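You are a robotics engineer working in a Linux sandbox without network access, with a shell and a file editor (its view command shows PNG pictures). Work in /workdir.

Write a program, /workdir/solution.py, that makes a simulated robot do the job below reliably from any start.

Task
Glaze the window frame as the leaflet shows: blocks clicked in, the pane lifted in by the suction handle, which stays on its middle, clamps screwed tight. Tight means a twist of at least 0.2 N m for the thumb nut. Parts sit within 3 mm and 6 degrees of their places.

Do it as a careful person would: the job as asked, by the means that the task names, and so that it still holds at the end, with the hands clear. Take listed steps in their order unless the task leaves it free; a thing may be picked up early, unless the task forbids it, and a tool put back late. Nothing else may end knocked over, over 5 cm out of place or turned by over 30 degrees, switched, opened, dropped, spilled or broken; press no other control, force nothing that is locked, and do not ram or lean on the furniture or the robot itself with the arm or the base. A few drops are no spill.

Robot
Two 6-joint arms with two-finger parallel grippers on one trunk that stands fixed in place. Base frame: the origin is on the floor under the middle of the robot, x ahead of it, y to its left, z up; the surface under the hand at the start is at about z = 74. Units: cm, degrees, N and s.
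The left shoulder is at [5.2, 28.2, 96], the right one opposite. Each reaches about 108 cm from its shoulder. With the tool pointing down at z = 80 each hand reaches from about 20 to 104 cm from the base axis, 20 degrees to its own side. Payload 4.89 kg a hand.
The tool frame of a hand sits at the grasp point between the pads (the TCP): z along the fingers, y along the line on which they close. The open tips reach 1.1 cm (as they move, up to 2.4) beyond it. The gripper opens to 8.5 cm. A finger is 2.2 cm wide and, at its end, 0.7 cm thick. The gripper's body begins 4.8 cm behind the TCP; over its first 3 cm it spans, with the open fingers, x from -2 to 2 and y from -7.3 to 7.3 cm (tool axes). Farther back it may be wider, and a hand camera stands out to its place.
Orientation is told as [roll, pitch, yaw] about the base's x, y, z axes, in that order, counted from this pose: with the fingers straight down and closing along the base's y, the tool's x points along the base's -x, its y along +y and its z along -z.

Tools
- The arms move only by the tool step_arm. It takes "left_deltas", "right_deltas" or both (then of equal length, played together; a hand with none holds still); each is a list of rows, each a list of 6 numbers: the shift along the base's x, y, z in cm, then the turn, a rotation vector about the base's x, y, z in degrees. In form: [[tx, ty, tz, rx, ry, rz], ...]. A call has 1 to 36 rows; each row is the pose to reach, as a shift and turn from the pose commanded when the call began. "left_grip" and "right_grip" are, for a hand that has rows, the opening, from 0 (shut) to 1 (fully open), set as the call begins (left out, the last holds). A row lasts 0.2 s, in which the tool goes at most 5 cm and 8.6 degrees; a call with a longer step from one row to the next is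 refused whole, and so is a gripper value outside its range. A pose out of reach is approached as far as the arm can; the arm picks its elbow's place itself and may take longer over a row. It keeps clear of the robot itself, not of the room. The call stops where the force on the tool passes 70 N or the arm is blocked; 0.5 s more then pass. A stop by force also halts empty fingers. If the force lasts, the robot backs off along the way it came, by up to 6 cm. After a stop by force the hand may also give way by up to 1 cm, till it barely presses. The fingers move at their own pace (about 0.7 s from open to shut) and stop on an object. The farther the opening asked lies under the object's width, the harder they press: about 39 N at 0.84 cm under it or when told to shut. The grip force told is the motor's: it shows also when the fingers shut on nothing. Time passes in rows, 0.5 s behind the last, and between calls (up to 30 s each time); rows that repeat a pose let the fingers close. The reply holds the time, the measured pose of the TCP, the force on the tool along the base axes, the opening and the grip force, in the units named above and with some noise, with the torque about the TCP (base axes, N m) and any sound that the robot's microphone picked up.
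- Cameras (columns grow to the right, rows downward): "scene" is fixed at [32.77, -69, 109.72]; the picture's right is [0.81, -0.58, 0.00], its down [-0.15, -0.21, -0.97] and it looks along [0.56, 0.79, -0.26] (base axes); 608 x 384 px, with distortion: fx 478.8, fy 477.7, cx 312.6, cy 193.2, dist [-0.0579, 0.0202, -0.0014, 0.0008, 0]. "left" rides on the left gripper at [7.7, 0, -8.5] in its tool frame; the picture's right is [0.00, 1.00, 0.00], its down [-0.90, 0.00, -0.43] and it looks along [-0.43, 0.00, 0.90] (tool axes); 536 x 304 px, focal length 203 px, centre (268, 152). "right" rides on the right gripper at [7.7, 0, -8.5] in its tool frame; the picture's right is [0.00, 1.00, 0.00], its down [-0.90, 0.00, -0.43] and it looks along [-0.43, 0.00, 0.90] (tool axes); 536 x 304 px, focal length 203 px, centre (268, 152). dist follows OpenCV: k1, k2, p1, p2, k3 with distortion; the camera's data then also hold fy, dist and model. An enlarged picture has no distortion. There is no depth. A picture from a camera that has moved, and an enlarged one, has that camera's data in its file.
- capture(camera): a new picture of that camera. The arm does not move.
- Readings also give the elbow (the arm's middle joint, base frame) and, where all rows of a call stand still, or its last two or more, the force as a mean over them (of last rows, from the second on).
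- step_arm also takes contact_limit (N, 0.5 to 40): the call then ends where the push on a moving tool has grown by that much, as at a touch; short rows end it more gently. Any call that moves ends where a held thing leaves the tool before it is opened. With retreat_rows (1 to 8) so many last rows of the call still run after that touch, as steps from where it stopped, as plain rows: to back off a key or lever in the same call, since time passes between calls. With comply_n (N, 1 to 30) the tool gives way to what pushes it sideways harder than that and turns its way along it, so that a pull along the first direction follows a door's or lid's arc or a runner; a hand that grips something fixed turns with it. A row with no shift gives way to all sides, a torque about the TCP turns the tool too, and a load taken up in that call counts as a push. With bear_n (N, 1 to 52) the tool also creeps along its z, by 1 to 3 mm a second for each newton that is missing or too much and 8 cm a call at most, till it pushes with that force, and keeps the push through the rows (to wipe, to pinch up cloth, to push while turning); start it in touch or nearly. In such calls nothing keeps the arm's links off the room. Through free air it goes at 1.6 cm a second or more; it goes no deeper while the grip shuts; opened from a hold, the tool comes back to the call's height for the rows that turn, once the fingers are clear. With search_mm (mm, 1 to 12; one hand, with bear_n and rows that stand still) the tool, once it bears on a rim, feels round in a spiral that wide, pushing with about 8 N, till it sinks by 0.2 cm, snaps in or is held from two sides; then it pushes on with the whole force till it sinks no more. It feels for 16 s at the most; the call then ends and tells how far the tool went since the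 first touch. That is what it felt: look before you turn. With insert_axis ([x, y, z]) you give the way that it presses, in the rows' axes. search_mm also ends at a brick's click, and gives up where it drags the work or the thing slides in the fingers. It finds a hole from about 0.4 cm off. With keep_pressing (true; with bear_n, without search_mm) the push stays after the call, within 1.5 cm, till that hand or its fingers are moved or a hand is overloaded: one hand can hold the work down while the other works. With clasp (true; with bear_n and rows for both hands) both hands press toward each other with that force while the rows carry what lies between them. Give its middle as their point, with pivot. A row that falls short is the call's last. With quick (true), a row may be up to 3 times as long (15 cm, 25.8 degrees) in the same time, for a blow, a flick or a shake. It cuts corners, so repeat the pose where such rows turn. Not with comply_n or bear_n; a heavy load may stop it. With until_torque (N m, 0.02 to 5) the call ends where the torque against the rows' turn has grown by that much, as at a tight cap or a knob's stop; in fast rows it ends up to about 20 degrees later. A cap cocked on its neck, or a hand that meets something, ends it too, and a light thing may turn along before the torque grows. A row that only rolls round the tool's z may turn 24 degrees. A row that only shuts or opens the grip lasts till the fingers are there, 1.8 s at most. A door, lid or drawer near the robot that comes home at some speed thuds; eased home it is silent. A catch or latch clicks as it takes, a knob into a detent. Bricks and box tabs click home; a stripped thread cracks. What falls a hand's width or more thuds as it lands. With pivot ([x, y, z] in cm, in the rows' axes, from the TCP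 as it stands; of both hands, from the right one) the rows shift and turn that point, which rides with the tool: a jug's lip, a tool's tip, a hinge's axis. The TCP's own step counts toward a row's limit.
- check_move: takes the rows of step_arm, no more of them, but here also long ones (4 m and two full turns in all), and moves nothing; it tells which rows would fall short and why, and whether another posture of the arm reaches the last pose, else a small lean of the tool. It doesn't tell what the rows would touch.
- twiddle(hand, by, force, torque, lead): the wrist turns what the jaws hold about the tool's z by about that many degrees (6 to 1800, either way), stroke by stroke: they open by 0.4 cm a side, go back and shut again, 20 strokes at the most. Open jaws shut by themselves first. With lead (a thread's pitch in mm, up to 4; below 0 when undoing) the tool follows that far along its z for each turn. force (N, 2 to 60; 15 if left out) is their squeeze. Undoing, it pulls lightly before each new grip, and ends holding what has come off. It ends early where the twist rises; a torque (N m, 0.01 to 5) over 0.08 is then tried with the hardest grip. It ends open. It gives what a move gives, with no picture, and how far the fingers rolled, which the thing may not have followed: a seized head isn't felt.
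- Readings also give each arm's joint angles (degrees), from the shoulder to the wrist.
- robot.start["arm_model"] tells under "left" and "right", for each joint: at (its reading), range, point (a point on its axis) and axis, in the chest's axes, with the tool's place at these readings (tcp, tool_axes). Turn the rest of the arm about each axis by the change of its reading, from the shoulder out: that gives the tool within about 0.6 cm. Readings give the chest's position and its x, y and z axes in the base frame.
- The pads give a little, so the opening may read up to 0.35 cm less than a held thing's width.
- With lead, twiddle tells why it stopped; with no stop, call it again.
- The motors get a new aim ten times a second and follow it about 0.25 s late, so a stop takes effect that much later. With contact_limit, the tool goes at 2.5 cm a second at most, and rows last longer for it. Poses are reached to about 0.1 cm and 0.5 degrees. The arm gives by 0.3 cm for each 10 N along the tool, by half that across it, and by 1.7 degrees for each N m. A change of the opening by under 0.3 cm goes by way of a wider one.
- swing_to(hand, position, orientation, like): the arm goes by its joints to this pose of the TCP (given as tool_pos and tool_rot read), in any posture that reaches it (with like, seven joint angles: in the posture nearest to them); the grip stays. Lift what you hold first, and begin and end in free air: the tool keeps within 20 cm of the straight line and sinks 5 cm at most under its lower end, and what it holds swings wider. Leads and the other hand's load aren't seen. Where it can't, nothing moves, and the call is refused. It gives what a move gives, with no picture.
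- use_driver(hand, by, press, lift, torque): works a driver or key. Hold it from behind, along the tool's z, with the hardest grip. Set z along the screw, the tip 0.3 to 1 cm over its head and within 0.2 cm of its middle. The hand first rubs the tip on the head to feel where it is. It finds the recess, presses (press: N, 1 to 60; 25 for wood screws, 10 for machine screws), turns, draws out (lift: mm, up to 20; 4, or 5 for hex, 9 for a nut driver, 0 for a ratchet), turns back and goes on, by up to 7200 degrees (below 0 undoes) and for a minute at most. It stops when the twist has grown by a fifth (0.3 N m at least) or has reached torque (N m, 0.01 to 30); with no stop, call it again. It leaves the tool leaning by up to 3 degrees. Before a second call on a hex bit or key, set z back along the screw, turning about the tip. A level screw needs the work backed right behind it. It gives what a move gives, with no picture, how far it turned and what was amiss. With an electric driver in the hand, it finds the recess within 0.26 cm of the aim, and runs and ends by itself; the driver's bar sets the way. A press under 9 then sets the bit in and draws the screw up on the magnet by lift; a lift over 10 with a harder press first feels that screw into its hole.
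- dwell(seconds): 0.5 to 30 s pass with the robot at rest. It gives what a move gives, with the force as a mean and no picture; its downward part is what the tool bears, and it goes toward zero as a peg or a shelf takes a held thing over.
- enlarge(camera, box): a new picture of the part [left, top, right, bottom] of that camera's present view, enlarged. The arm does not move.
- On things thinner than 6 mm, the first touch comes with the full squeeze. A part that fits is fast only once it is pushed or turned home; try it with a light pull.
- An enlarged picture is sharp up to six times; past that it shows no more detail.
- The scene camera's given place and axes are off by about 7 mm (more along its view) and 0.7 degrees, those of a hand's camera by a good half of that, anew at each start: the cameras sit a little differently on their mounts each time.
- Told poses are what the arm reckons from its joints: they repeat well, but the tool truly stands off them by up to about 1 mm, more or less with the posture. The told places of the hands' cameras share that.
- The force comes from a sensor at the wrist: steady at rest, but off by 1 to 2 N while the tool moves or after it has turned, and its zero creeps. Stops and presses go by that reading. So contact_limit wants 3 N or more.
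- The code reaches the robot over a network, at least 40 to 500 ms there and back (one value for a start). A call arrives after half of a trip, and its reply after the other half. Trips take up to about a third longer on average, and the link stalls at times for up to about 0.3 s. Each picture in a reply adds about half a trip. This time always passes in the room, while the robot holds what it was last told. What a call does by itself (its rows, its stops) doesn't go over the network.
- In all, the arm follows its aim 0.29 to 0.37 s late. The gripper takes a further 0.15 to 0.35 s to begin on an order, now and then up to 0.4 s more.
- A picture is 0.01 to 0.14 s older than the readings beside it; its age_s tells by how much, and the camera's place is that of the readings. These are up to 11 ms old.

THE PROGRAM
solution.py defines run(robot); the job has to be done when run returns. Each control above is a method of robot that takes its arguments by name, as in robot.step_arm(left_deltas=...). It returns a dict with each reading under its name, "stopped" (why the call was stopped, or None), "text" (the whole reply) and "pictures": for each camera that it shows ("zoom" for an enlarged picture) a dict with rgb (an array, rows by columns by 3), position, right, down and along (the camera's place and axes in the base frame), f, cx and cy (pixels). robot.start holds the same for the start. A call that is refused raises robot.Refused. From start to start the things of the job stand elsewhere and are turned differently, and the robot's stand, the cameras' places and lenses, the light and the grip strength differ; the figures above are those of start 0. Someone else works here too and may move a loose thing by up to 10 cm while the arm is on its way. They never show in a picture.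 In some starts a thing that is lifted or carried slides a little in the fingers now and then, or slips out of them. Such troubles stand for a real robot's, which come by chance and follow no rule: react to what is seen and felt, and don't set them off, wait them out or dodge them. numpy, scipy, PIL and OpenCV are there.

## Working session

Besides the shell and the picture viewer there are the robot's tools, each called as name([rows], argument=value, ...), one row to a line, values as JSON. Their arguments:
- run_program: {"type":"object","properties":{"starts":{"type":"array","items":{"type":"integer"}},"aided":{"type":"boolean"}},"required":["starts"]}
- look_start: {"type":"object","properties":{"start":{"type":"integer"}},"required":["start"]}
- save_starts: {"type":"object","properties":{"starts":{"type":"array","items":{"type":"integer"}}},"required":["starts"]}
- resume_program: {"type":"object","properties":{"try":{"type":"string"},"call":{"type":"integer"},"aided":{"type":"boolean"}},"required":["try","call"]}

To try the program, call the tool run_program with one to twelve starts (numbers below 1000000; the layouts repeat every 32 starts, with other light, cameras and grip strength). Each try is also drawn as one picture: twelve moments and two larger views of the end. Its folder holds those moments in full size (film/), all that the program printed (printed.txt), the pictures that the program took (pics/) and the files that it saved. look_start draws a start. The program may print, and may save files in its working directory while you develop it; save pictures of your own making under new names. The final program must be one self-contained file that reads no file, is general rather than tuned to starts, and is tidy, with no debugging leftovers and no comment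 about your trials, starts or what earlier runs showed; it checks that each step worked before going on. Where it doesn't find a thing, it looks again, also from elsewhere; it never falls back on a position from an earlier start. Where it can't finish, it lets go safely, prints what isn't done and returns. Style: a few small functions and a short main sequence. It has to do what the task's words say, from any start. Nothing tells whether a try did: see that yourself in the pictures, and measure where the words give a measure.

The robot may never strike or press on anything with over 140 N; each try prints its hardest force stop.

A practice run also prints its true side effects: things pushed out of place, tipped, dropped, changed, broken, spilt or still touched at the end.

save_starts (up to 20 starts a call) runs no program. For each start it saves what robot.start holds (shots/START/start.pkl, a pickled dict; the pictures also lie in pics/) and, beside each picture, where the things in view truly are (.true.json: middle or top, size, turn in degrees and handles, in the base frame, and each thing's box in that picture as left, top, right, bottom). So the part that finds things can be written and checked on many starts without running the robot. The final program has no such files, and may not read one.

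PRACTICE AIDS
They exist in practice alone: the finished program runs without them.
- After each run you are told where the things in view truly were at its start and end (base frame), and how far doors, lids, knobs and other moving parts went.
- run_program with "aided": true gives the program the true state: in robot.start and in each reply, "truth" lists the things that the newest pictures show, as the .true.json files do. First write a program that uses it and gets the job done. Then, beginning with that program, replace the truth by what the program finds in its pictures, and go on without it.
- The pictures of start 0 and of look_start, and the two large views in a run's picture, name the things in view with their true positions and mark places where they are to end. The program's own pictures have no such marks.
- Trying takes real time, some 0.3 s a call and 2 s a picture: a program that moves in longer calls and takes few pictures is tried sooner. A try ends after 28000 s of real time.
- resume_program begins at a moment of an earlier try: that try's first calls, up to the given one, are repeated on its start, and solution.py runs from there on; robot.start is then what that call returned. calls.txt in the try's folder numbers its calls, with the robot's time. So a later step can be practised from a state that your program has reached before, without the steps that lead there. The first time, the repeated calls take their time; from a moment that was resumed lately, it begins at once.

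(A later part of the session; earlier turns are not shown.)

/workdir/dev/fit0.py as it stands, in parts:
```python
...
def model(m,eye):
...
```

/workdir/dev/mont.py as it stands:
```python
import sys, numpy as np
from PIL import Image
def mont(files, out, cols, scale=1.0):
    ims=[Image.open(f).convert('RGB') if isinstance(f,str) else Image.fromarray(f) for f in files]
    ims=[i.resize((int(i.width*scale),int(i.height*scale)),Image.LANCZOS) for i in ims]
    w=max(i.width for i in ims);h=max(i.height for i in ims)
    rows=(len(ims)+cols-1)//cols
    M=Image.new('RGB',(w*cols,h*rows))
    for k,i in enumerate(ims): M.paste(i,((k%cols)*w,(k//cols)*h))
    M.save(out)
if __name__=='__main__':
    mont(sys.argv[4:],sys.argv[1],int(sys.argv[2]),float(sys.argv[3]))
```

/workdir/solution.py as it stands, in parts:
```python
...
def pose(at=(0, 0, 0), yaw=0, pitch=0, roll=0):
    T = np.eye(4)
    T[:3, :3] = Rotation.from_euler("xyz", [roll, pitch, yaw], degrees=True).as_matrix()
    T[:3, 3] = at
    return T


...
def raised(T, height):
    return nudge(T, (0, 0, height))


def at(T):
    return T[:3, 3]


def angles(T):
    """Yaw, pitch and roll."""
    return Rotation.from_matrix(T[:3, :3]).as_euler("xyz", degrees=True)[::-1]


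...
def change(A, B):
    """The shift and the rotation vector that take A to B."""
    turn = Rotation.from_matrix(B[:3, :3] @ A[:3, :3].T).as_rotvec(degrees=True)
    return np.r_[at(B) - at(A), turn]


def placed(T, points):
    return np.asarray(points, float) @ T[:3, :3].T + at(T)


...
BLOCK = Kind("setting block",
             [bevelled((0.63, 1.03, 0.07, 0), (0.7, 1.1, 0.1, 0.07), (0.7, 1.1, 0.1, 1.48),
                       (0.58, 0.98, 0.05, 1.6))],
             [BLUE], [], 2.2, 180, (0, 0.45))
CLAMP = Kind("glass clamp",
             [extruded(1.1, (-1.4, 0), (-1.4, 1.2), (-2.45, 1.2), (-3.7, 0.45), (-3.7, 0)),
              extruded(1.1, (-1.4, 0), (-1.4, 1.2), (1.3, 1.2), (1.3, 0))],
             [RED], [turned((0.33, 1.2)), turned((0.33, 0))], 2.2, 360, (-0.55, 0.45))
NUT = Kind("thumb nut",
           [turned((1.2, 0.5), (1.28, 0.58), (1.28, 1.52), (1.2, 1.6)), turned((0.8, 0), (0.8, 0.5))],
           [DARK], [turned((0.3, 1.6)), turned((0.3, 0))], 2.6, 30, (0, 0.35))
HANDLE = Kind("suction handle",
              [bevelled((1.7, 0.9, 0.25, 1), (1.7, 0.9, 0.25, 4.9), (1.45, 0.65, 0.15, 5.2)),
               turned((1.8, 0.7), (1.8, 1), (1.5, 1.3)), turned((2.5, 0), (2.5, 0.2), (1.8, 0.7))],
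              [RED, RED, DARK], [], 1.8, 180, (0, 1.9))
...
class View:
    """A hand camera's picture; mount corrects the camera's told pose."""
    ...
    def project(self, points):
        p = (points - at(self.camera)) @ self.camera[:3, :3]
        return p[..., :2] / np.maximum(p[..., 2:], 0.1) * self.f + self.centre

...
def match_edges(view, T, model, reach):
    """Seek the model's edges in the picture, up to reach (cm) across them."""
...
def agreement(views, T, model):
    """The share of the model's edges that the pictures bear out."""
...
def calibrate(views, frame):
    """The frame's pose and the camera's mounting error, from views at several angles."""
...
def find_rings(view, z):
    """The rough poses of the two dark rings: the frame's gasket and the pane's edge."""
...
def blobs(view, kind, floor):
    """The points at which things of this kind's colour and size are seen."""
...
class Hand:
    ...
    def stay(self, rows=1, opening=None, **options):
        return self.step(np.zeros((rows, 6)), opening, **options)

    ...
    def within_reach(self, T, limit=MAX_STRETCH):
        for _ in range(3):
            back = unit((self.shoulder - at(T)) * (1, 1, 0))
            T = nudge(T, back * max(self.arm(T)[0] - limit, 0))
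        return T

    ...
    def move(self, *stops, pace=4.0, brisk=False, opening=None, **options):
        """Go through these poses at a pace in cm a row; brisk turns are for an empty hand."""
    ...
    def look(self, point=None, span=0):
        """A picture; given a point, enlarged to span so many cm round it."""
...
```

View /workdir/start0/pics/000_scene.png

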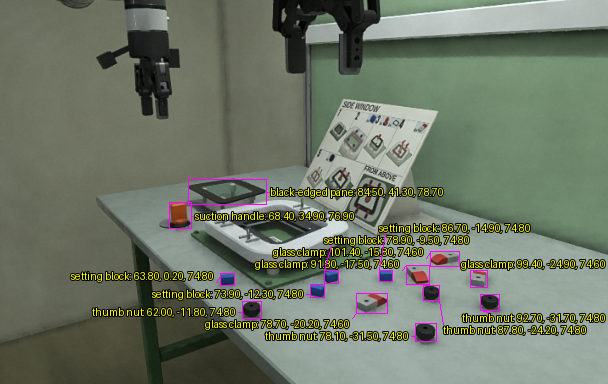

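```bash
cd /workdir && python3 dev/t9.py; cat dev/stats.py; python3 dev/stats.py | head -80; ls shots/0 shots/0/pics; cat shots/0/pics/000_scene.true.json | head -60
```

```text
8.51 1.0982874934381428 [-0.024 -0.019  0.23 ] 0.45
5.11 2.0751000921770535 [ 0.213 -0.019  0.246] 0.2916666666666667
2.52 2.381653944006099 [ 0.142 -0.005  0.343] 0.4083333333333333
1.33 2.4195231647093705 [ 0.071 -0.019  0.445] 0.30833333333333335
import json,pickle,numpy as np
for s in range(16):
    th={}
    for c in ('scene','left','right'):
        for t in json.load(open(f'shots/{s}/pics/000_{c}.true.json'))['things']:
            th[(t['name'],tuple(t['centre']))]=t
    st=pickle.load(open(f'shots/{s}/start.pkl','rb'))
    print(s,st['left_tool_pos'],st['left_tool_rot'],st['right_tool_pos'],st['right_tool_rot'],st['chest position'],st['chest axes'][0],st['pictures']['scene']['position'], st['pictures']['left']['f'],st['pictures']['right']['f'],st['pictures']['left']['rgb'].shape, list(st['pictures']['left'].keys()) if s==0 else '')
    names=sorted(set(k[0] for k in th))
    for n in names:
        L=[t for k,t in th.items() if k[0]==n]
        print('   ',n[:8],L[0]['size'],L[0]['foot_top_z'],' '.join(f"({t['centre'][0]:.0f},{t['centre'][1]:.0f};{t['yaw']:.0f})" for t in L))
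0 [61.81, 25.36, 101.77] [0.0, 0.0, 0.0] [62.21, -28.9, 110.71] [0.0, -0.1, 0.1] [-0.01, 0.02, 96.01] [1.0, 0.0004, 0.0] [ 32.77 -69.   109.72] 203.4 203.4 (304, 536, 3) ['position', 'right', 'down', 'along', 'f', 'cx', 'cy', 'age_s', 'rgb']
    black-ed [21.4, 15.0, 0.4] [78.5, 78.9] (84,41;-90)
    glass cl [2.2, 5.0, 1.2] [74.0, 75.2] (92,-18;155) (79,-20;-83) (101,-16;76) (99,-25;-61)
    setting  [2.2, 1.4, 1.6] [74.0, 75.6] (79,-10;-10) (64,0;-22) (74,-12;-62) (87,-15;145)
    suction  [5.0, 5.0, 5.2] [74.3, 79.5] (68,35;173)
    thumb nu [2.6, 2.6, 1.6] [74.0, 75.6] (93,-32;-56) (88,-24;-86) (62,-12;69) (78,-32;63)
1 [64.22, 14.51, 105.41] [0.0, 0.0, 0.0] [50.5, -33.93, 107.19] [0.0, 0.0, 0.0] [0.01, 0.01, 95.99] [1.0, 0.0, 0.0] [ 67.96 -97.66 120.98] 203.4 203.4 (304, 536, 3) 
    black-ed [21.4, 15.0, 0.4] [78.5, 78.9] (84,31;-90)
    glass cl [2.2, 5.0, 1.2] [74.0, 75.2] (92,-23;-130) (84,-29;65) (84,-39;115) (91,-45;-22)
    setting  [2.2, 1.4, 1.6] [74.0, 75.6] (72,-19;145) (63,-13;-111) (76,-22;-15) (70,-33;-134)
    suction  [5.0, 5.0, 5.2] [73.9, 79.8] (64,28;-115)
    thumb nu [2.6, 2.6, 1.6] [74.0, 75.6] (86,-21;-93) (64,-24;17) (70,-52;45) (72,-39;-120)
2 [55.07, 10.56, 104.93] [0.0, 0.0, 0.1] [58.85, -39.14, 105.55] [-0.1, 0.0, 0.1] [0.0, 0.0, 96.0] [1.0, 0.0004, 0.0] [ 56.65 -88.98 121.28] 203.4 203.4 (304, 536, 3) 
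    black-ed [21.4, 15.0, 0.4] [78.5, 78.9] (90,31;-90)
    glass cl [2.2, 5.0, 1.2] [74.0, 75.2] (107,-14;-56) (90,-34;-127) (95,-23;-141) (104,-31;73)
    setting  [2.2, 1.4, 1.6] [74.0, 75.6] (87,-22;49) (81,-22;-2) (68,-20;120) (78,-28;-101)
    suction  [5.0, 5.0, 5.2] [74.0, 79.2] (69,18;63)
    thumb nu [2.6, 2.6, 1.6] [74.0, 75.6] (75,-23;34) (79,-38;-21) (68,-15;123) (84,-47;157)
3 [55.7, 5.34, 102.41] [0.0, 0.0, 0.0] [55.43, -51.77, 104.62] [0.0, -0.1, 0.0] [-0.02, -0.02, 95.99] [1.0, 0.0004, 0.0] [  58.33 -132.64  144.63] 203.4 203.4 (304, 536, 3) 
    black-ed [21.4, 15.0, 0.4] [78.5, 78.9] (90,26;-90)
    glass cl [2.2, 5.0, 1.2] [74.0, 75.2] (99,-33;16) (83,-48;91) (106,-35;43) (85,-59;31)
    setting  [2.2, 1.4, 1.6] [74.0, 75.6] (88,-34;150) (81,-25;24) (83,-33;47) (85,-39;-28)
    suction  [5.0, 5.0, 5.2] [74.0, 79.2] (68,15;-98)
    thumb nu [2.6, 2.6, 1.6] [74.0, 75.6] (70,-32;123) (77,-50;108) (90,-48;-133) (92,-26;-11)
4 [55.09, 10.35, 107.83] [0.0, 0.0, -0.4] [50.13, -25.02, 110.12] [0.0, 0.0, 0.0] [0.0, -0.0, 96.0] [1.0, 0.0, 0.0] [  6.23 -72.04 107.32] 203.4 203.4 (304, 536, 3) 
    black-ed [21.4, 15.0, 0.4] [78.5, 78.9] (84,31;-90)
    glass cl [2.2, 5.0, 1.2] [74.0, 75.2] (92,-21;-124) (85,-28;85) (97,-30;-74) (84,-35;60)
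    setting  [2.2, 1.4, 1.6] [74.0, 75.6] (86,-23;-85) (63,-14;-123) (73,-26;111) (73,-21;-116)
    suction  [5.0, 5.0, 5.2] [74.0, 79.2] (63,17;-171)
    thumb nu [2.6, 2.6, 1.6] [74.0, 75.6] (59,-9;62) (62,-21;120) (78,-18;108) (101,-36;6)
5 [60.84, 25.77, 104.04] [0.0, 0.0, 0.0] [51.61, -21.95, 111.33] [0.0, -0.1, 0.0] [0.01, -0.0, 95.99] [1.0, 0.0, 0.0] [  8.71 -48.48 120.3 ] 203.4 203.4 (304, 536, 3) 
    black-ed [21.4, 15.0, 0.4] [78.5, 78.9] (90,41;-90)
    glass cl [2.2, 5.0, 1.2] [74.0, 75.2] (96,-16;177) (87,-12;-79) (97,-26;-68) (90,-24;-40)
    setting  [2.2, 1.4, 1.6] [74.0, 75.6] (81,-11;161) (68,2;-6) (70,-14;-129) (75,-19;-119)
    suction  [5.0, 5.0, 5.2] [73.9, 79.7] (71,33;-84)
    thumb nu [2.6, 2.6, 1.6] [74.0, 75.6] (102,-7;-56) (75,-35;72) (81,-27;72) (67,-24;-179)
6 [56.06, 1.33, 108.41] [0.0, 0.0, 0.0] [45.95, -42.71, 104.63] [0.0, 0.0, 0.0] [-0.01, -0.01, 95.99] [1.0, 0.0004, 0.0] [  48.7  -102.63  125.27] 203.4 203.4 (304, 536, 3) 
    black-ed [21.4, 15.0, 0.4] [78.5, 78.9] (90,21;-90)
    glass cl [2.2, 5.0, 1.2] [74.0, 75.2] (101,-30;3) (98,-39;-34) (84,-43;147) (92,-51;-78)
    setting  [2.2, 1.4, 1.6] [74.0, 75.6] (85,-32;65) (68,-26;0) (71,-39;-91) (77,-36;-38)
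    suction  [5.0, 5.0, 5.2] [74.0, 79.2] (66,6;-176)
    thumb nu [2.6, 2.6, 1.6] [74.0, 75.6] (89,-35;23) (71,-51;-41) (69,-30;-26) (102,-56;-152)
7 [66.21, 19.39, 104.72] [0.0, -0.1, 0.0] [52.11, -30.45, 106.69] [0.0, 0.0, 0.0] [-0.0, 0.01, 96.0] [1.0, 0.0, 0.0] [ 24.43 -69.32 123.55] 203.4 203.4 (304, 536, 3) 
    black-ed [21.4, 15.0, 0.4] [78.5, 78.9] (84,36;-90)
    glass cl [2.2, 5.0, 1.2] [74.0, 75.2] (91,-17;94) (94,-25;7) (82,-23;-120) (92,-39;-137)
    setting  [2.2, 1.4, 1.6] [74.0, 75.6] (80,-17;116) (74,-14;128) (65,-25;-109) (68,-16;-110)
    suction  [5.0, 5.0, 5.2] [74.0, 79.2] (64,19;-47)
    thumb nu [2.6, 2.6, 1.6] [74.0, 75.6] (72,-31;108) (76,-41;-151) (63,-15;54) (66,-35;138)
8 [55.82, 4.53, 102.12] [0.1, -0.1, 0.0] [45.73, -41.99, 100.96] [0.0, 0.0, 0.0] [0.02, -0.02, 96.0] [1.0, 0.0004, 0.0] [  51.59 -132.05  140.54] 203.4 203.4 (304, 536, 3) 
    black-ed [21.4, 15.0, 0.4] [78.5, 78.9] (90,21;-90)
    glass cl [2.2, 5.0, 1.2] [74.0, 75.2] (94,-33;100) (87,-40;119) (93,-48;96) (101,-49;-29)
    setting  [2.2, 1.4, 1.6] [74.0, 75.6] (83,-30;-109) (69,-23;-48) (75,-34;79) (72,-38;-51)
    suction  [5.0, 5.0, 5.2] [74.3, 79.5] (73,19;105)
    thumb nu [2.6, 2.6, 1.6] [74.0, 75.6] (82,-59;-76) (68,-28;-179) (82,-47;125) (72,-46;-77)
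9 [60.22, 22.02, 102.74] [0.0, 0.0, 0.0] [57.66, -43.31, 109.84] [0.0, -0.1, 0.1] [-0.0, -0.01, 96.0] [1.0, 0.0, 0.0] [ 55.64 114.7  138.94] 203.4 203.4 (304, 536, 3) 
    black-ed [21.4, 15.0, 0.4] [78.5, 78.9] (84,31;-90)
    glass cl [2.2, 5.0, 1.2] [74.0, 75.2] (84,-23;-38) (86,-32;111) (101,-37;0) (81,-41;24)
    setting  [2.2, 1.4, 1.6] [74.0, 75.6] (73,-21;139) (66,-25;-40) (78,-23;73) (80,-35;90)
    suction  [5.0, 5.0, 5.2] [74.3, 79.5] (66,28;-30)
    thumb nu [2.6, 2.6, 1.6] [74.0, 75.6] (66,-36;123) (94,-18;127) (71,-52;-155) (66,-18;77)
10 [64.35, 21.27, 101.0] [0.0, 0.0, 0.0] [52.9, -35.97, 107.27] [-0.2, 0.0, -0.1] [0.0, 0.0, 95.97] [1.0, 0.0, 0.0] [ 24.27 -81.45 122.75] 203.4 203.4 (304, 536, 3) 
    black-ed [21.4, 15.0, 0.4] [78.5, 78.9] (84,31;-90)
    glass cl [2.2, 5.0, 1.2] [74.0, 75.2] (94,-19;54) (82,-34;157) (103,-35;162) (90,-48;-180)
    setting  [2.2, 1.4, 1.6] [74.0, 75.6] (77,-20;-84) (82,-22;-45) (63,-31;-67) (77,-31;90)
    suction  [5.0, 5.0, 5.2] [74.0, 79.2] (62,15;19)
    thumb nu [2.6, 2.6, 1.6] [74.0, 75.6] (81,-44;88) (70,-27;128) (63,-5;136) (63,-16;1)
11 [55.38, 8.57, 101.98] [0.0, 0.0, 0.0] [64.19, -42.02, 111.58] [0.0, 0.0, 0.0] [0.01, -0.01, 96.0] [1.0, 0.0, 0.0] [-24.32 -89.99 127.58] 203.4 203.4 (304, 536, 3) 
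    black-ed [21.4, 15.0, 0.4] [78.5, 78.9] (84,26;-90)
    glass cl [2.2, 5.0, 1.2] [74.0, 75.2] (92,-24;73) (87,-38;8) (97,-45;178) (81,-48;-123)
    setting  [2.2, 1.4, 1.6] [74.0, 75.6] (79,-26;-103) (75,-24;80) (70,-31;179) (90,-29;116)
    suction  [5.0, 5.0, 5.2] [74.0, 79.2] (61,14;79)
    thumb nu [2.6, 2.6, 1.6] [74.0, 75.6] (69,-38;50) (63,-4;-127) (63,-18;128) (78,-41;163)
12 [61.12, 15.31, 110.29] [0.0, 0.1, 0.0] [59.49, -35.27, 105.61] [0.0, 0.0, 0.0] [0.01, -0.02, 96.01] [1.0, 0.0004, 0.0] [ -0.43  60.86 113.47] 203.4 203.4 (304, 536, 3) 
    black-ed [21.4, 15.0, 0.4] [78.5, 78.9] (84,31;-90)
    glass cl [2.2, 5.0, 1.2] [74.0, 75.2] (95,-24;-170) (101,-31;-154) (98,-39;-66) (91,-54;-128)
    setting  [2.2, 1.4, 1.6] [74.0, 75.6] (76,-21;-123) (72,-25;124) (80,-33;-103) (90,-34;42)
    suction  [5.0, 5.0, 5.2] [74.0, 79.2] (70,20;104)
    thumb nu [2.6, 2.6, 1.6] [74.0, 75.6] (65,-36;107) (65,-23;117) (85,-37;6) (87,-25;-40)
13 [55.74, 5.93, 108.66] [0.0, 0.0, 0.0] [64.62, -41.37, 103.74] [0.0, 0.0, 0.0] [0.02, 0.02, 95.99] [1.0, 0.0, 0.0] [  6.69  52.69 116.18] 203.4 203.4 (304, 536, 3) 
    black-ed [21.4, 15.0, 0.4] [78.5, 78.9] (84,26;-90)
shots/0:
pics
start.pkl

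shots/0/pics:
000_left.json
000_left.png
000_left.true.json
000_right.json
000_right.png
000_right.true.json
000_scene.json
000_scene.png
000_scene.true.json
{"time_s": 0.0, "things": [{"name": "black-edged pane", "centre": [84.5, 41.3, 78.7], "size": [21.4, 15.0, 0.4], "yaw": -90.0, "tilt": 0, "foot_top_z": [78.5, 78.9], "box": [188, 179, 266, 204]}, {"name": "suction handle", "centre": [68.4, 34.9, 76.9], "size": [5.0, 5.0, 5.2], "yaw": 173.0, "tilt": 0, "foot_top_z": [74.3, 79.5], "box": [169, 202, 191, 228]}, {"name": "glass clamp", "centre": [91.8, -17.5, 74.6], "size": [2.2, 5.0, 1.2], "yaw": 155.0, "tilt": 0, "foot_top_z": [74.0, 75.2], "box": [406, 265, 429, 284]}, {"name": "glass clamp", "centre": [78.7, -20.2, 74.6], "size": [2.2, 5.0, 1.2], "yaw": -83.0, "tilt": 0, "foot_top_z": [74.0, 75.2], "box": [356, 293, 387, 313]}, {"name": "glass clamp", "centre": [101.4, -15.8, 74.6], "size": [2.2, 5.0, 1.2], "yaw": 76.0, "tilt": 0, "foot_top_z": [74.0, 75.2], "box": [430, 251, 459, 266]}, {"name": "glass clamp", "centre": [99.4, -24.9, 74.6], "size": [2.2, 5.0, 1.2], "yaw": -61.0, "tilt": 0, "foot_top_z": [74.0, 75.2], "box": [470, 270, 487, 287]}, {"name": "setting block", "centre": [78.9, -9.5, 74.8], "size": [2.2, 1.4, 1.6], "yaw": -10.0, "tilt": 0, "foot_top_z": [74.0, 75.6], "box": [324, 270, 338, 283]}, {"name": "thumb nut", "centre": [92.7, -31.7, 74.8], "size": [2.6, 2.6, 1.6], "yaw": -56.0, "tilt": 0, "foot_top_z": [74.0, 75.6], "box": [480, 294, 499, 310]}, {"name": "setting block", "centre": [63.8, 0.2, 74.8], "size": [2.2, 1.4, 1.6], "yaw": -22.0, "tilt": 0, "foot_top_z": [74.0, 75.6], "box": [220, 273, 234, 285]}, {"name": "thumb nut", "centre": [87.8, -24.2, 74.8], "size": [2.6, 2.6, 1.6], "yaw": -86.0, "tilt": 0, "foot_top_z": [74.0, 75.6], "box": [423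, 285, 439, 300]}, {"name": "setting block", "centre": [73.9, -12.3, 74.8], "size": [2.2, 1.4, 1.6], "yaw": -62.0, "tilt": 0, "foot_top_z": [74.0, 75.6], "box": [310, 284, 324, 297]}, {"name": "thumb nut", "centre": [62.0, -11.8, 74.8], "size": [2.6, 2.6, 1.6], "yaw": 69.0, "tilt": 0, "foot_top_z": [74.0, 75.6], "box": [242, 301, 261, 318]}, {"name": "setting block", "centre": [86.7, -14.9, 74.8], "size": [2.2, 1.4, 1.6], "yaw": 145.0, "tilt": 0, "foot_top_z": [74.0, 75.6], "box": [379, 270, 392, 281]}, {"name": "thumb nut", "centre": [78.1, -31.5, 74.8], "size": [2.6, 2.6, 1.6], "yaw": 63.0, "tilt": 0, "foot_top_z": [74.0, 75.6], "box": [415, 323, 436, 341]}]}Exception ignored on flushing sys.stdout:
BrokenPipeError: [Errno 32] Broken pipe
```

View /workdir/tmp/m.png

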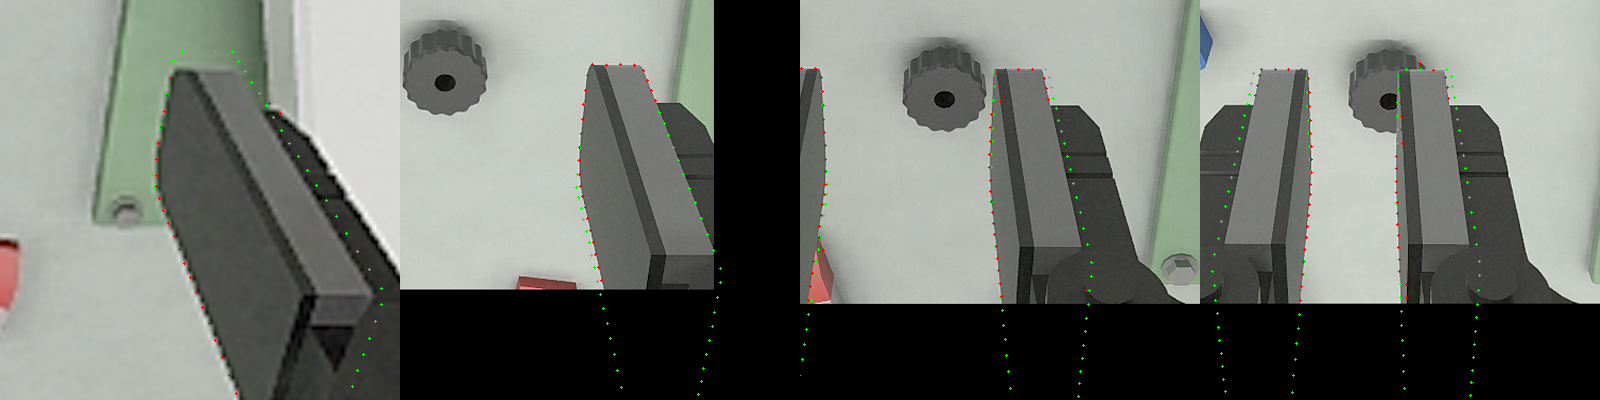

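```bash
cd /workdir && cat > dev/collect.py <<'EOF'


import pickle,time
def trace_reply(h,r):
    if r.get('stopped'): print('STOP',r['stopped'][:60],r[h.side+'_tool_pos'],r[h.side+'_contact_force'])
def touch(hand,p):
    T=pose(p+(0,0,2.42))
    hand.move(raised(T,4),raised(T,1.2),opening=0,brisk=True)
    hand.move(raised(T,-1),pace=.15,contact_limit=4)
    z=hand.pose[2,3]-2.42
    hand.move(raised(T,6))
    return round(z,3)
def run(robot):
    D={}
    left,right=Hand(robot,'left'),Hand(robot,'right')
    right.move(pose((58,-45,104)),opening=0,brisk=True)
    left.move(pose((68,18,106),0,-20),opening=0,brisk=True)
    D['over']=v=left.look()
    t=time.process_time(); rings=find_rings(v,78.5); print([(at(T).round(1),angles(T)[0].round()) for T in rings],time.process_time()-t)
    frame=raised(rings[0],-.7)
    for hand in(left,right):
        views=[]
        for yaw,pitch,p in((-90,0,(0,0,11)),(0,0,(-3,-5,10)),(0,0,(3,5,16)),(0,-25,(-2,0,11)),(90,0,(0,0,11))):
            T=pose(at(frame),yaw-20*hand.sign)@pose(p,0,pitch)
            hand.move(hand.within_reach(T,79),opening=8.5,brisk=True)
            views.append(hand.look())
            if yaw==90: hand.stay(1); D[hand.side+'2']=hand.look()
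        t=time.process_time();frame,hand.mount=calibrate(views,frame)
        print(hand.side,at(frame).round(2),angles(frame)[0].round(2),change(np.eye(4),hand.mount).round(2),[float(agreement([v],frame,frame_edges).round(2)) for v in views],time.process_time()-t)
        F=frame.copy();F[2,3]=77.8
        zs=[touch(hand,placed(F,p)) for p in [(-9.7,0.3,1.3),(-5.9,0.3,0)]]
        print('touch',zs)
        D[hand.side]=(views,frame,hand.mount,zs)
        if hand is left:
            left.move(pose(at(frame)+(-12,24,20)),opening=0,brisk=True)
            v=left.look();D['handle']=[v]+[left.look(p,5) for p in blobs(v,HANDLE,74)]
            left.move(pose((55,48,102)),brisk=True)
    D['survey']=[];D['zoom']=[];seen=[]
    for pitch in(0,-32):
        right.move(pose(at(frame)+(-12,-25,26),0,pitch),opening=0,brisk=True)
        v=right.look();D['survey'].append(v)
        for kind in(BLOCK,CLAMP,NUT):
            for p in blobs(v,kind,74):
                if all(norm(p-q)>1.5 for q in seen) and norm(p-at(frame))<70 and len(seen)<20:
                    seen.append(p);D['zoom'].append((kind.name,p,right.look(p,4.5)))
    D['truth']=robot.start['truth']
    pickle.dump({k:conv(v) for k,v in D.items()},open('data.pkl','wb'))
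def conv(v):
    if isinstance(v,View): return dict(v.__dict__,rgb=v.rgb.astype(np.uint8),view=1)
    if isinstance(v,(list,tuple)): return [conv(x) for x in v]
    return v
EOF
cat src/[a-c]_*.py dev/collect.py > solution.py
```

```text
(no output)
```

run_program(starts=[0,1,2,3,5,6], aided=true)

```text
start 0: the program ran to its end; ended at 60 s after 59 calls; force stops 0; side effects: none; picture: runs/011_start0/film.png
truly, at the start (base frame, cm): black-edged pane middle [84.5, 41.3, 78.7], turned -90.0 degrees; suction handle middle [68.4, 34.9, 76.9], turned 173.0 degrees; glass clamp middle [91.8, -17.5, 74.6], turned 155.0 degrees; glass clamp middle [78.7, -20.2, 74.6], turned -83.0 degrees; glass clamp middle [101.4, -15.8, 74.6], turned 76.0 degrees; glass clamp middle [99.4, -24.9, 74.6], turned -61.0 degrees; setting block middle [78.9, -9.5, 74.8], turned -10.0 degrees; thumb nut middle [92.7, -31.7, 74.8], turned -56.0 degrees; setting block middle [63.8, 0.2, 74.8], turned -22.0 degrees; thumb nut middle [87.8, -24.2, 74.8], turned -86.0 degrees; setting block middle [73.9, -12.3, 74.8], turned -62.0 degrees; thumb nut middle [62.0, -11.8, 74.8], turned 69.0 degrees; setting block middle [86.7, -14.9, 74.8], turned 145.0 degrees; thumb nut middle [78.1, -31.5, 74.8], turned 63.0 degrees
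truly, at the end (base frame, cm): black-edged pane middle [84.5, 41.3, 78.7], turned -90.0 degrees; suction handle middle [68.4, 34.9, 76.9], turned 173.0 degrees; glass clamp middle [91.8, -17.5, 74.6], turned 155.0 degrees; glass clamp middle [78.7, -20.2, 74.6], turned -83.0 degrees; glass clamp middle [101.4, -15.8, 74.6], turned 76.0 degrees; glass clamp middle [99.4, -24.9, 74.6], turned -61.0 degrees; setting block middle [78.9, -9.5, 74.8], turned -10.0 degrees; thumb nut middle [92.7, -31.7, 74.8], turned -56.0 degrees; setting block middle [63.8, 0.2, 74.8], turned -22.0 degrees; thumb nut middle [87.8, -24.2, 74.8], turned -86.0 degrees; setting block middle [73.9, -12.3, 74.8], turned -62.0 degrees; thumb nut middle [62.0, -11.8, 74.8], turned 69.0 degrees; setting block middle [86.7, -14.9, 74.8], turned 145.0 degrees; thumb nut middle [78.1, -31.5, 74.8], turned 63.0 degrees
[(array([81.4, 10.2, 78.5]), np.float64(0.0)), (array([85. , 41.8, 78.5]), np.float64(0.0))] 0.19988719499999996
left [80.52  9.97 77.8 ] 0.02 [-0.11 -0.12  0.04  0.41 -0.48  0.21] [0.88, 0.82, 0.85, 0.71, 0.82] 0.19951340499999992
STOP stopped in row 11 (left hand): the force on the tool changed [70.9, 10.27, 81.5] [-0.4, -0.1, 0.6]
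STOP stopped in row 12 (left hand): the force on the tool changed [74.62, 10.24, 80.19] [0.1, 0.3, -0.3]
touch [np.float64(79.08), np.float64(77.77)]
right [80.56 10.11 77.84] -0.23 [ 0.16 -0.11  1.1  -0.37  0.3   0.47] [0.74, 0.74, 0.9, 0.74, 0.83] 0.20818595400000017
STOP stopped in row 12 (right hand): the force on the tool change [70.84, 10.44, 81.5] [-0.1, -0.1, 0.8]
STOP stopped in row 11 (right hand): the force on the tool change [74.65, 10.38, 80.19] [-0.4, -0.1, 0.2]
touch [np.float64(79.08), np.float64(77.77)]

start 1: the program ran to its end; ended at 67 s after 63 calls; force stops 0; side effects: none; picture: runs/011_start1/film.png
truly, at the start (base frame, cm): black-edged pane middle [84.5, 31.3, 78.7], turned -90.0 degrees; suction handle middle [64.2, 28.0, 76.9], turned -115.0 degrees; glass clamp middle [92.2, -23.1, 74.6], turned -130.0 degrees; glass clamp middle [84.3, -28.9, 74.6], turned 65.0 degrees; glass clamp middle [83.9, -38.6, 74.6], turned 115.0 degrees; glass clamp middle [91.0, -45.3, 74.6], turned -22.0 degrees; setting block middle [71.6, -19.2, 74.8], turned 145.0 degrees; thumb nut middle [85.6, -20.6, 74.8], turned -93.0 degrees; setting block middle [62.7, -13.3, 74.8], turned -111.0 degrees; thumb nut middle [63.9, -24.5, 74.8], turned 17.0 degrees; setting block middle [75.8, -22.0, 74.8], turned -15.0 degrees; thumb nut middle [69.8, -52.5, 74.8], turned 45.0 degrees; setting block middle [69.8, -33.3, 74.8], turned -134.0 degrees; thumb nut middle [72.3, -38.7, 74.8], turned -120.0 degrees
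truly, at the end (base frame, cm): black-edged pane middle [84.5, 31.3, 78.7], turned -90.0 degrees; suction handle middle [64.2, 28.0, 76.9], turned -115.0 degrees; glass clamp middle [92.2, -23.1, 74.6], turned -130.0 degrees; glass clamp middle [84.3, -28.9, 74.6], turned 65.0 degrees; glass clamp middle [83.9, -38.6, 74.6], turned 115.0 degrees; glass clamp middle [91.0, -45.3, 74.6], turned -22.0 degrees; setting block middle [71.6, -19.2, 74.8], turned 145.0 degrees; thumb nut middle [85.6, -20.6, 74.8], turned -93.0 degrees; setting block middle [62.7, -13.3, 74.8], turned -111.0 degrees; thumb nut middle [63.9, -24.5, 74.8], turned 17.0 degrees; setting block middle [75.8, -22.0, 74.8], turned -15.0 degrees; thumb nut middle [69.8, -52.5, 74.8], turned 45.0 degrees; setting block middle [69.8, -33.3, 74.8], turned -134.0 degrees; thumb nut middle [72.3, -38.7, 74.8], turned -120.0 degrees
[(array([81.8, -0.2, 78.5]), np.float64(0.0)), (array([85.4, 31.4, 78.5]), np.float64(0.0))] 0.20357695200000003
left [ 8.052e+01 -6.000e-02  7.790e+01] 0.03 [-0.39 -0.42 -0.09  0.31 -0.04 -0.07] [0.88, 0.82, 0.98, 0.71, 0.81] 0.23056688399999992
STOP stopped in row 11 (left hand): the force on the tool changed [70.83, 0.25, 81.52] [-0.3, 0.3, 0.7]
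STOP stopped in row 12 (left hand): the force on the tool changed [74.6, 0.18, 80.22] [-0.6, 0.5, 1.3]
touch [np.float64(79.1), np.float64(77.8)]
right [ 8.059e+01 -2.000e-02  7.797e+01] -0.02 [-0.25 -0.13 -0.04 -0.03 -0.05 -0.26] [0.84, 0.79, 0.9, 0.74, 0.82] 0.12124449000000004
STOP stopped in row 11 (right hand): the force on the tool change [70.91, 0.3, 81.49] [0.0, -0.3, 1.2]
STOP stopped in row 11 (right hand): the force on the tool change [74.66, 0.32, 80.18] [0.1, -0.3, 1.1]
touch [np.float64(79.07), np.float64(77.76)]

start 2: the program ran to its end; ended at 110 s after 62 calls; force stops 0; side effects: none; picture: runs/011_start2/film.png
truly, at the start (base frame, cm): black-edged pane middle [89.5, 31.3, 78.7], turned -90.0 degrees; suction handle middle [68.6, 17.8, 76.6], turned 63.0 degrees; glass clamp middle [106.8, -13.7, 74.6], turned -56.0 degrees; glass clamp middle [90.3, -34.3, 74.6], turned -127.0 degrees; glass clamp middle [94.7, -23.3, 74.6], turned -141.0 degrees; glass clamp middle [103.6, -30.9, 74.6], turned 73.0 degrees; setting block middle [86.9, -22.3, 74.8], turned 49.0 degrees; thumb nut middle [74.9, -23.2, 74.8], turned 34.0 degrees; setting block middle [80.6, -21.7, 74.8], turned -2.0 degrees; thumb nut middle [78.9, -37.5, 74.8], turned -21.0 degrees; setting block middle [67.5, -20.0, 74.8], turned 120.0 degrees; thumb nut middle [67.9, -15.3, 74.8], turned 123.0 degrees; setting block middle [77.5, -28.3, 74.8], turned -101.0 degrees; thumb nut middle [84.5, -47.2, 74.8], turned 157.0 degrees
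truly, at the end (base frame, cm): black-edged pane middle [89.5, 31.3, 78.7], turned -90.0 degrees; suction handle middle [68.6, 17.8, 76.6], turned 63.0 degrees; glass clamp middle [106.8, -13.7, 74.6], turned -56.0 degrees; glass clamp middle [90.3, -34.3, 74.6], turned -127.0 degrees; glass clamp middle [94.7, -23.3, 74.6], turned -141.0 degrees; glass clamp middle [103.6, -30.9, 74.6], turned 73.0 degrees; setting block middle [86.9, -22.3, 74.8], turned 49.0 degrees; thumb nut middle [74.9, -23.2, 74.8], turned 34.0 degrees; setting block middle [80.6, -21.7, 74.8], turned -2.0 degrees; thumb nut middle [78.9, -37.5, 74.8], turned -21.0 degrees; setting block middle [67.5, -20.0, 74.8], turned 120.0 degrees; thumb nut middle [67.9, -15.3, 74.8], turned 123.0 degrees; setting block middle [77.5, -28.3, 74.8], turned -101.0 degrees; thumb nut middle [84.5, -47.2, 74.8], turned 157.0 degrees; leaflet middle [109.9, 12.0, 87.3], turned -87.0 degrees
[(array([90.2, 31. , 78.5]), np.float64(0.0))] 0.2912053090000001
left [89.47 31.08 78.65] -0.59 [ 0.48 -0.34 -0.31  0.33 -0.92  0.11] [0.43, 0.44, 0.44, 0.35, 0.38] 0.1725645509999999
STOP stopped in row 3 (left hand): the force on the tool changed  [83.55, 31.43, 81.31] [0.0, 0.1, 0.7]
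touch [np.float64(78.14), np.float64(78.89)]
right [88.75 30.79 79.4 ] -0.03 [-0.51  0.47 -0.48  1.25  1.02 -0.4 ] [0.17, 0.12, 0.31, 0.35, 0.24] 0.24935169499999987
touch [np.float64(78.08), np.float64(76.84)]

start 3: the program ran to its end; ended at 103 s after 64 calls; force stops 0; side effects: none; picture: runs/011_start3/film.png
truly, at the start (base frame, cm): black-edged pane middle [89.5, 26.3, 78.7], turned -90.0 degrees; suction handle middle [67.8, 14.8, 76.6], turned -98.0 degrees; glass clamp middle [99.0, -32.7, 74.6], turned 16.0 degrees; glass clamp middle [83.2, -47.6, 74.6], turned 91.0 degrees; glass clamp middle [106.4, -35.1, 74.6], turned 43.0 degrees; glass clamp middle [85.3, -59.3, 74.6], turned 31.0 degrees; setting block middle [88.5, -34.1, 74.8], turned 150.0 degrees; thumb nut middle [70.1, -31.9, 74.8], turned 123.0 degrees; setting block middle [81.0, -25.2, 74.8], turned 24.0 degrees; thumb nut middle [76.9, -50.0, 74.8], turned 108.0 degrees; setting block middle [83.2, -32.7, 74.8], turned 47.0 degrees; thumb nut middle [90.0, -47.8, 74.8], turned -133.0 degrees; setting block middle [85.4, -38.6, 74.8], turned -28.0 degrees; thumb nut middle [92.1, -26.1, 74.8], turned -11.0 degrees
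truly, at the end (base frame, cm): black-edged pane middle [89.5, 26.3, 78.7], turned -90.0 degrees; suction handle middle [67.8, 14.8, 76.6], turned -98.0 degrees; glass clamp middle [99.0, -32.7, 74.6], turned 16.0 degrees; glass clamp middle [83.2, -47.6, 74.6], turned 91.0 degrees; glass clamp middle [106.4, -35.1, 74.6], turned 43.0 degrees; glass clamp middle [85.3, -59.3, 74.6], turned 31.0 degrees; setting block middle [88.5, -34.1, 74.8], turned 150.0 degrees; thumb nut middle [70.1, -31.9, 74.8], turned 123.0 degrees; setting block middle [81.0, -25.2, 74.8], turned 24.0 degrees; thumb nut middle [76.9, -50.0, 74.8], turned 108.0 degrees; setting block middle [83.2, -32.7, 74.8], turned 47.0 degrees; thumb nut middle [90.0, -47.8, 74.8], turned -133.0 degrees; setting block middle [85.4, -38.6, 74.8], turned -28.0 degrees; thumb nut middle [92.1, -26.1, 74.8], turned -11.0 degrees; leaflet middle [114.0, 5.4, 87.3], turned -78.0 degrees
[(array([90.2, 25.4, 78.5]), np.float64(0.0))] 0.175875487
left [89.45 25.81 78.47] -0.58 [ 0.26 -0.54 -0.47  0.21 -0.02  0.08] [0.43, 0.46, 0.44, 0.37, 0.45] 0.23078429999999994
STOP stopped in row 4 (left hand): the force on the tool changed  [83.52, 26.15, 81.27] [-0.6, 0.1, 0.9]
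touch [np.float64(78.11), np.float64(78.85)]
right [88.96 25.94 79.38] 0.37 [-0.55  0.43 -0.34  0.47  0.61 -0.5 ] [0.16, 0.31, 0.27, 0.39, 0.29] 0.15015789599999985
touch [np.float64(78.05), np.float64(76.74)]

start 5: the program ran to its end; ended at 73 s after 63 calls; force stops 0; side effects: none; picture: runs/011_start5/film.png
truly, at the start (base frame, cm): black-edged pane middle [89.5, 41.3, 78.7], turned -90.0 degrees; suction handle middle [70.8, 32.6, 76.8], turned -84.0 degrees; glass clamp middle [95.6, -15.7, 74.6], turned 177.0 degrees; glass clamp middle [87.2, -12.1, 74.6], turned -79.0 degrees; glass clamp middle [97.0, -25.7, 74.6], turned -68.0 degrees; glass clamp middle [89.9, -24.2, 74.6], turned -40.0 degrees; setting block middle [80.9, -10.7, 74.8], turned 161.0 degrees; thumb nut middle [102.1, -6.7, 74.8], turned -56.0 degrees; setting block middle [68.0, 2.3, 74.8], turned -6.0 degrees; thumb nut middle [75.3, -34.6, 74.8], turned 72.0 degrees; setting block middle [70.0, -14.0, 74.8], turned -129.0 degrees; thumb nut middle [81.3, -27.0, 74.8], turned 72.0 degrees; setting block middle [74.7, -19.2, 74.8], turned -119.0 degrees; thumb nut middle [66.7, -23.6, 74.8], turned -179.0 degrees
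truly, at the end (base frame, cm): black-edged pane middle [89.5, 41.3, 78.7], turned -90.0 degrees; suction handle middle [70.8, 32.6, 76.8], turned -84.0 degrees; glass clamp middle [95.6, -15.7, 74.6], turned 177.0 degrees; glass clamp middle [87.2, -12.1, 74.6], turned -79.0 degrees; glass clamp middle [97.0, -25.7, 74.6], turned -68.0 degrees; glass clamp middle [89.9, -24.2, 74.6], turned -40.0 degrees; setting block middle [80.9, -10.7, 74.8], turned 161.0 degrees; thumb nut middle [102.1, -6.7, 74.8], turned -56.0 degrees; setting block middle [68.0, 2.3, 74.8], turned -6.0 degrees; thumb nut middle [75.3, -34.6, 74.8], turned 72.0 degrees; setting block middle [70.0, -14.0, 74.8], turned -129.0 degrees; thumb nut middle [81.3, -27.0, 74.8], turned 72.0 degrees; setting block middle [74.7, -19.2, 74.8], turned -119.0 degrees; thumb nut middle [66.7, -23.6, 74.8], turned -179.0 degrees
[(array([86.6,  9.8, 78.5]), np.float64(0.0)), (array([90.2, 41.4, 78.5]), np.float64(0.0))] 0.198913993
left [85.48 10.04 77.98] -0.02 [-0.14 -0.33  0.31  0.19  0.16  0.45] [0.84, 0.82, 0.97, 0.71, 0.8] 0.14144214100000008
STOP stopped in row 11 (left hand): the force on the tool changed [75.77, 10.31, 81.52] [-0.3, -0.6, 0.4]
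STOP stopped in row 12 (left hand): the force on the tool changed [79.52, 10.31, 80.2] [-0.3, -0.3, 0.2]
touch [np.float64(79.1), np.float64(77.78)]
right [85.5   9.97 78.07] -0.05 [ 0.41 -0.21  0.22 -0.02  0.17  0.41] [0.79, 0.8, 0.94, 0.79, 0.85] 0.17293276599999996
STOP stopped in row 11 (right hand): the force on the tool change [75.82, 10.31, 81.54] [0.5, -0.1, 0.7]
STOP stopped in row 12 (right hand): the force on the tool change [79.65, 10.24, 80.22] [-0.3, -0.1, 0.8]
touch [np.float64(79.12), np.float64(77.8)]

start 6: the program ran to its end; ended at 72 s after 60 calls; force stops 0; side effects: none; picture: runs/011_start6/film.png
truly, at the start (base frame, cm): black-edged pane middle [89.5, 21.3, 78.7], turned -90.0 degrees; suction handle middle [66.1, 6.3, 76.6], turned -176.0 degrees; glass clamp middle [100.7, -30.0, 74.6], turned 3.0 degrees; glass clamp middle [98.3, -38.9, 74.6], turned -34.0 degrees; glass clamp middle [83.7, -42.6, 74.6], turned 147.0 degrees; glass clamp middle [92.1, -51.0, 74.6], turned -78.0 degrees; setting block middle [84.6, -32.3, 74.8], turned 65.0 degrees; thumb nut middle [89.1, -35.2, 74.8], turned 23.0 degrees; setting block middle [68.4, -26.2, 74.8], turned 0.0 degrees; thumb nut middle [71.2, -50.8, 74.8], turned -41.0 degrees; setting block middle [71.2, -38.7, 74.8], turned -91.0 degrees; thumb nut middle [69.3, -30.3, 74.8], turned -26.0 degrees; setting block middle [76.7, -35.9, 74.8], turned -38.0 degrees; thumb nut middle [101.6, -56.5, 74.8], turned -152.0 degrees
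truly, at the end (base frame, cm): black-edged pane middle [89.5, 21.3, 78.7], turned -90.0 degrees; suction handle middle [66.1, 6.3, 76.6], turned -176.0 degrees; glass clamp middle [100.7, -30.0, 74.6], turned 3.0 degrees; glass clamp middle [98.3, -38.9, 74.6], turned -34.0 degrees; glass clamp middle [83.7, -42.6, 74.6], turned 147.0 degrees; glass clamp middle [92.1, -51.0, 74.6], turned -78.0 degrees; setting block middle [84.6, -32.3, 74.8], turned 65.0 degrees; thumb nut middle [89.1, -35.2, 74.8], turned 23.0 degrees; setting block middle [68.4, -26.2, 74.8], turned 0.0 degrees; thumb nut middle [71.2, -50.8, 74.8], turned -41.0 degrees; setting block middle [71.2, -38.7, 74.8], turned -91.0 degrees; thumb nut middle [69.3, -30.3, 74.8], turned -26.0 degrees; setting block middle [76.7, -35.9, 74.8], turned -38.0 degrees; thumb nut middle [101.6, -56.5, 74.8], turned -152.0 degrees
[(array([ 86.2, -11.4,  78.5]), np.float64(0.0)), (array([90.2, 21. , 78.5]), np.float64(0.0))] 0.17626669499999992
left [ 85.55 -10.02  78.02] 0.06 [-0.07 -0.07  0.85  0.2   0.49 -0.31] [0.83, 0.73, 0.9, 0.67, 0.77] 0.16127856000000007
STOP stopped in row 11 (left hand): the force on the tool changed [75.88, -9.69, 81.55] [0.0, -0.2, 0.5]
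STOP stopped in row 11 (left hand): the force on the tool changed [79.62, -9.74, 80.22] [-0.1, -0.2, 0.2]
touch [np.float64(79.13), np.float64(77.8)]
right [85.51 -9.92 78.02] 0.07 [-0.52 -0.24 -0.11  0.16  0.5  -0.09] [0.84, 0.8, 0.93, 0.78, 0.87] 0.21352506300000007
STOP stopped in row 11 (right hand): the force on the tool change [75.82, -9.66, 81.52] [0.1, -0.1, 1.2]
STOP stopped in row 11 (right hand): the force on the tool change [79.63, -9.57, 80.22] [-0.2, -0.1, 0.3]
touch [np.float64(79.1), np.float64(77.8)]
```

```bash
cd /workdir && cat > dev/ld.py <<'EOF'
import sys;sys.path.insert(0,'.')
import pickle,time,glob,json
from solution import *
from mont import mont
np.set_printoptions(precision=3,suppress=True,linewidth=200,legacy='1.25')
def back(v):
    if isinstance(v,dict) and v.get('view'):
        o=View.__new__(View);o.__dict__.update(v);o.rgb=o.rgb.astype(np.float32);return o
    if isinstance(v,list): return [back(x) for x in v]
    return v
def load(run):
    return {k:back(v) for k,v in pickle.load(open(f'runs/{run}/data.pkl','rb')).items()}
def u8(v): return v.rgb.astype(np.uint8)
def show(v,T,model,reach,c=None,half=None,size=400,gam=.6):
    if c is None: c=v.project(at(T))
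    if half is None: half=150
    k=size/2/half;im=cv2.warpAffine(v.rgb,np.array([[k,0,size/2-k*c[0]],[0,k,size/2-k*c[1]]]),(size,size),flags=cv2.INTER_CUBIC)
    im=(255*(np.clip(im,0,255)/255.)**gam).astype(np.uint8)
    P=list(model(v,T))[0]
    for p in (v.project(placed(T,P))-c)*k+size/2: cv2.circle(im,tuple(p.round().astype(int)),1,(0,255,0),-1)
    for p in (match_edges(v,T,model,reach)[2]-c)*k+size/2: cv2.circle(im,tuple(p.round().astype(int)),1,(255,0,0),-1)
    return im
def truths(s):
    th={}
    for c in ('scene','left','right'):
        for t in json.load(open(f'shots/{s}/pics/000_{c}.true.json'))['things']:
            th[(t['name'],tuple(t['centre']))]=t
    return list(th.values())
EOF
cat > dev/t10.py <<'EOF'
from ld import *
ims=[]
for s in (0,1,2,3,5,6):
    D=load(f'011_start{s}');ims+=[u8(D['over'])]+[u8(v) for v in D['survey']]
mont(ims,'tmp/m.png',3)
EOF
python3 dev/t10.py
```

```text
(no output)
```

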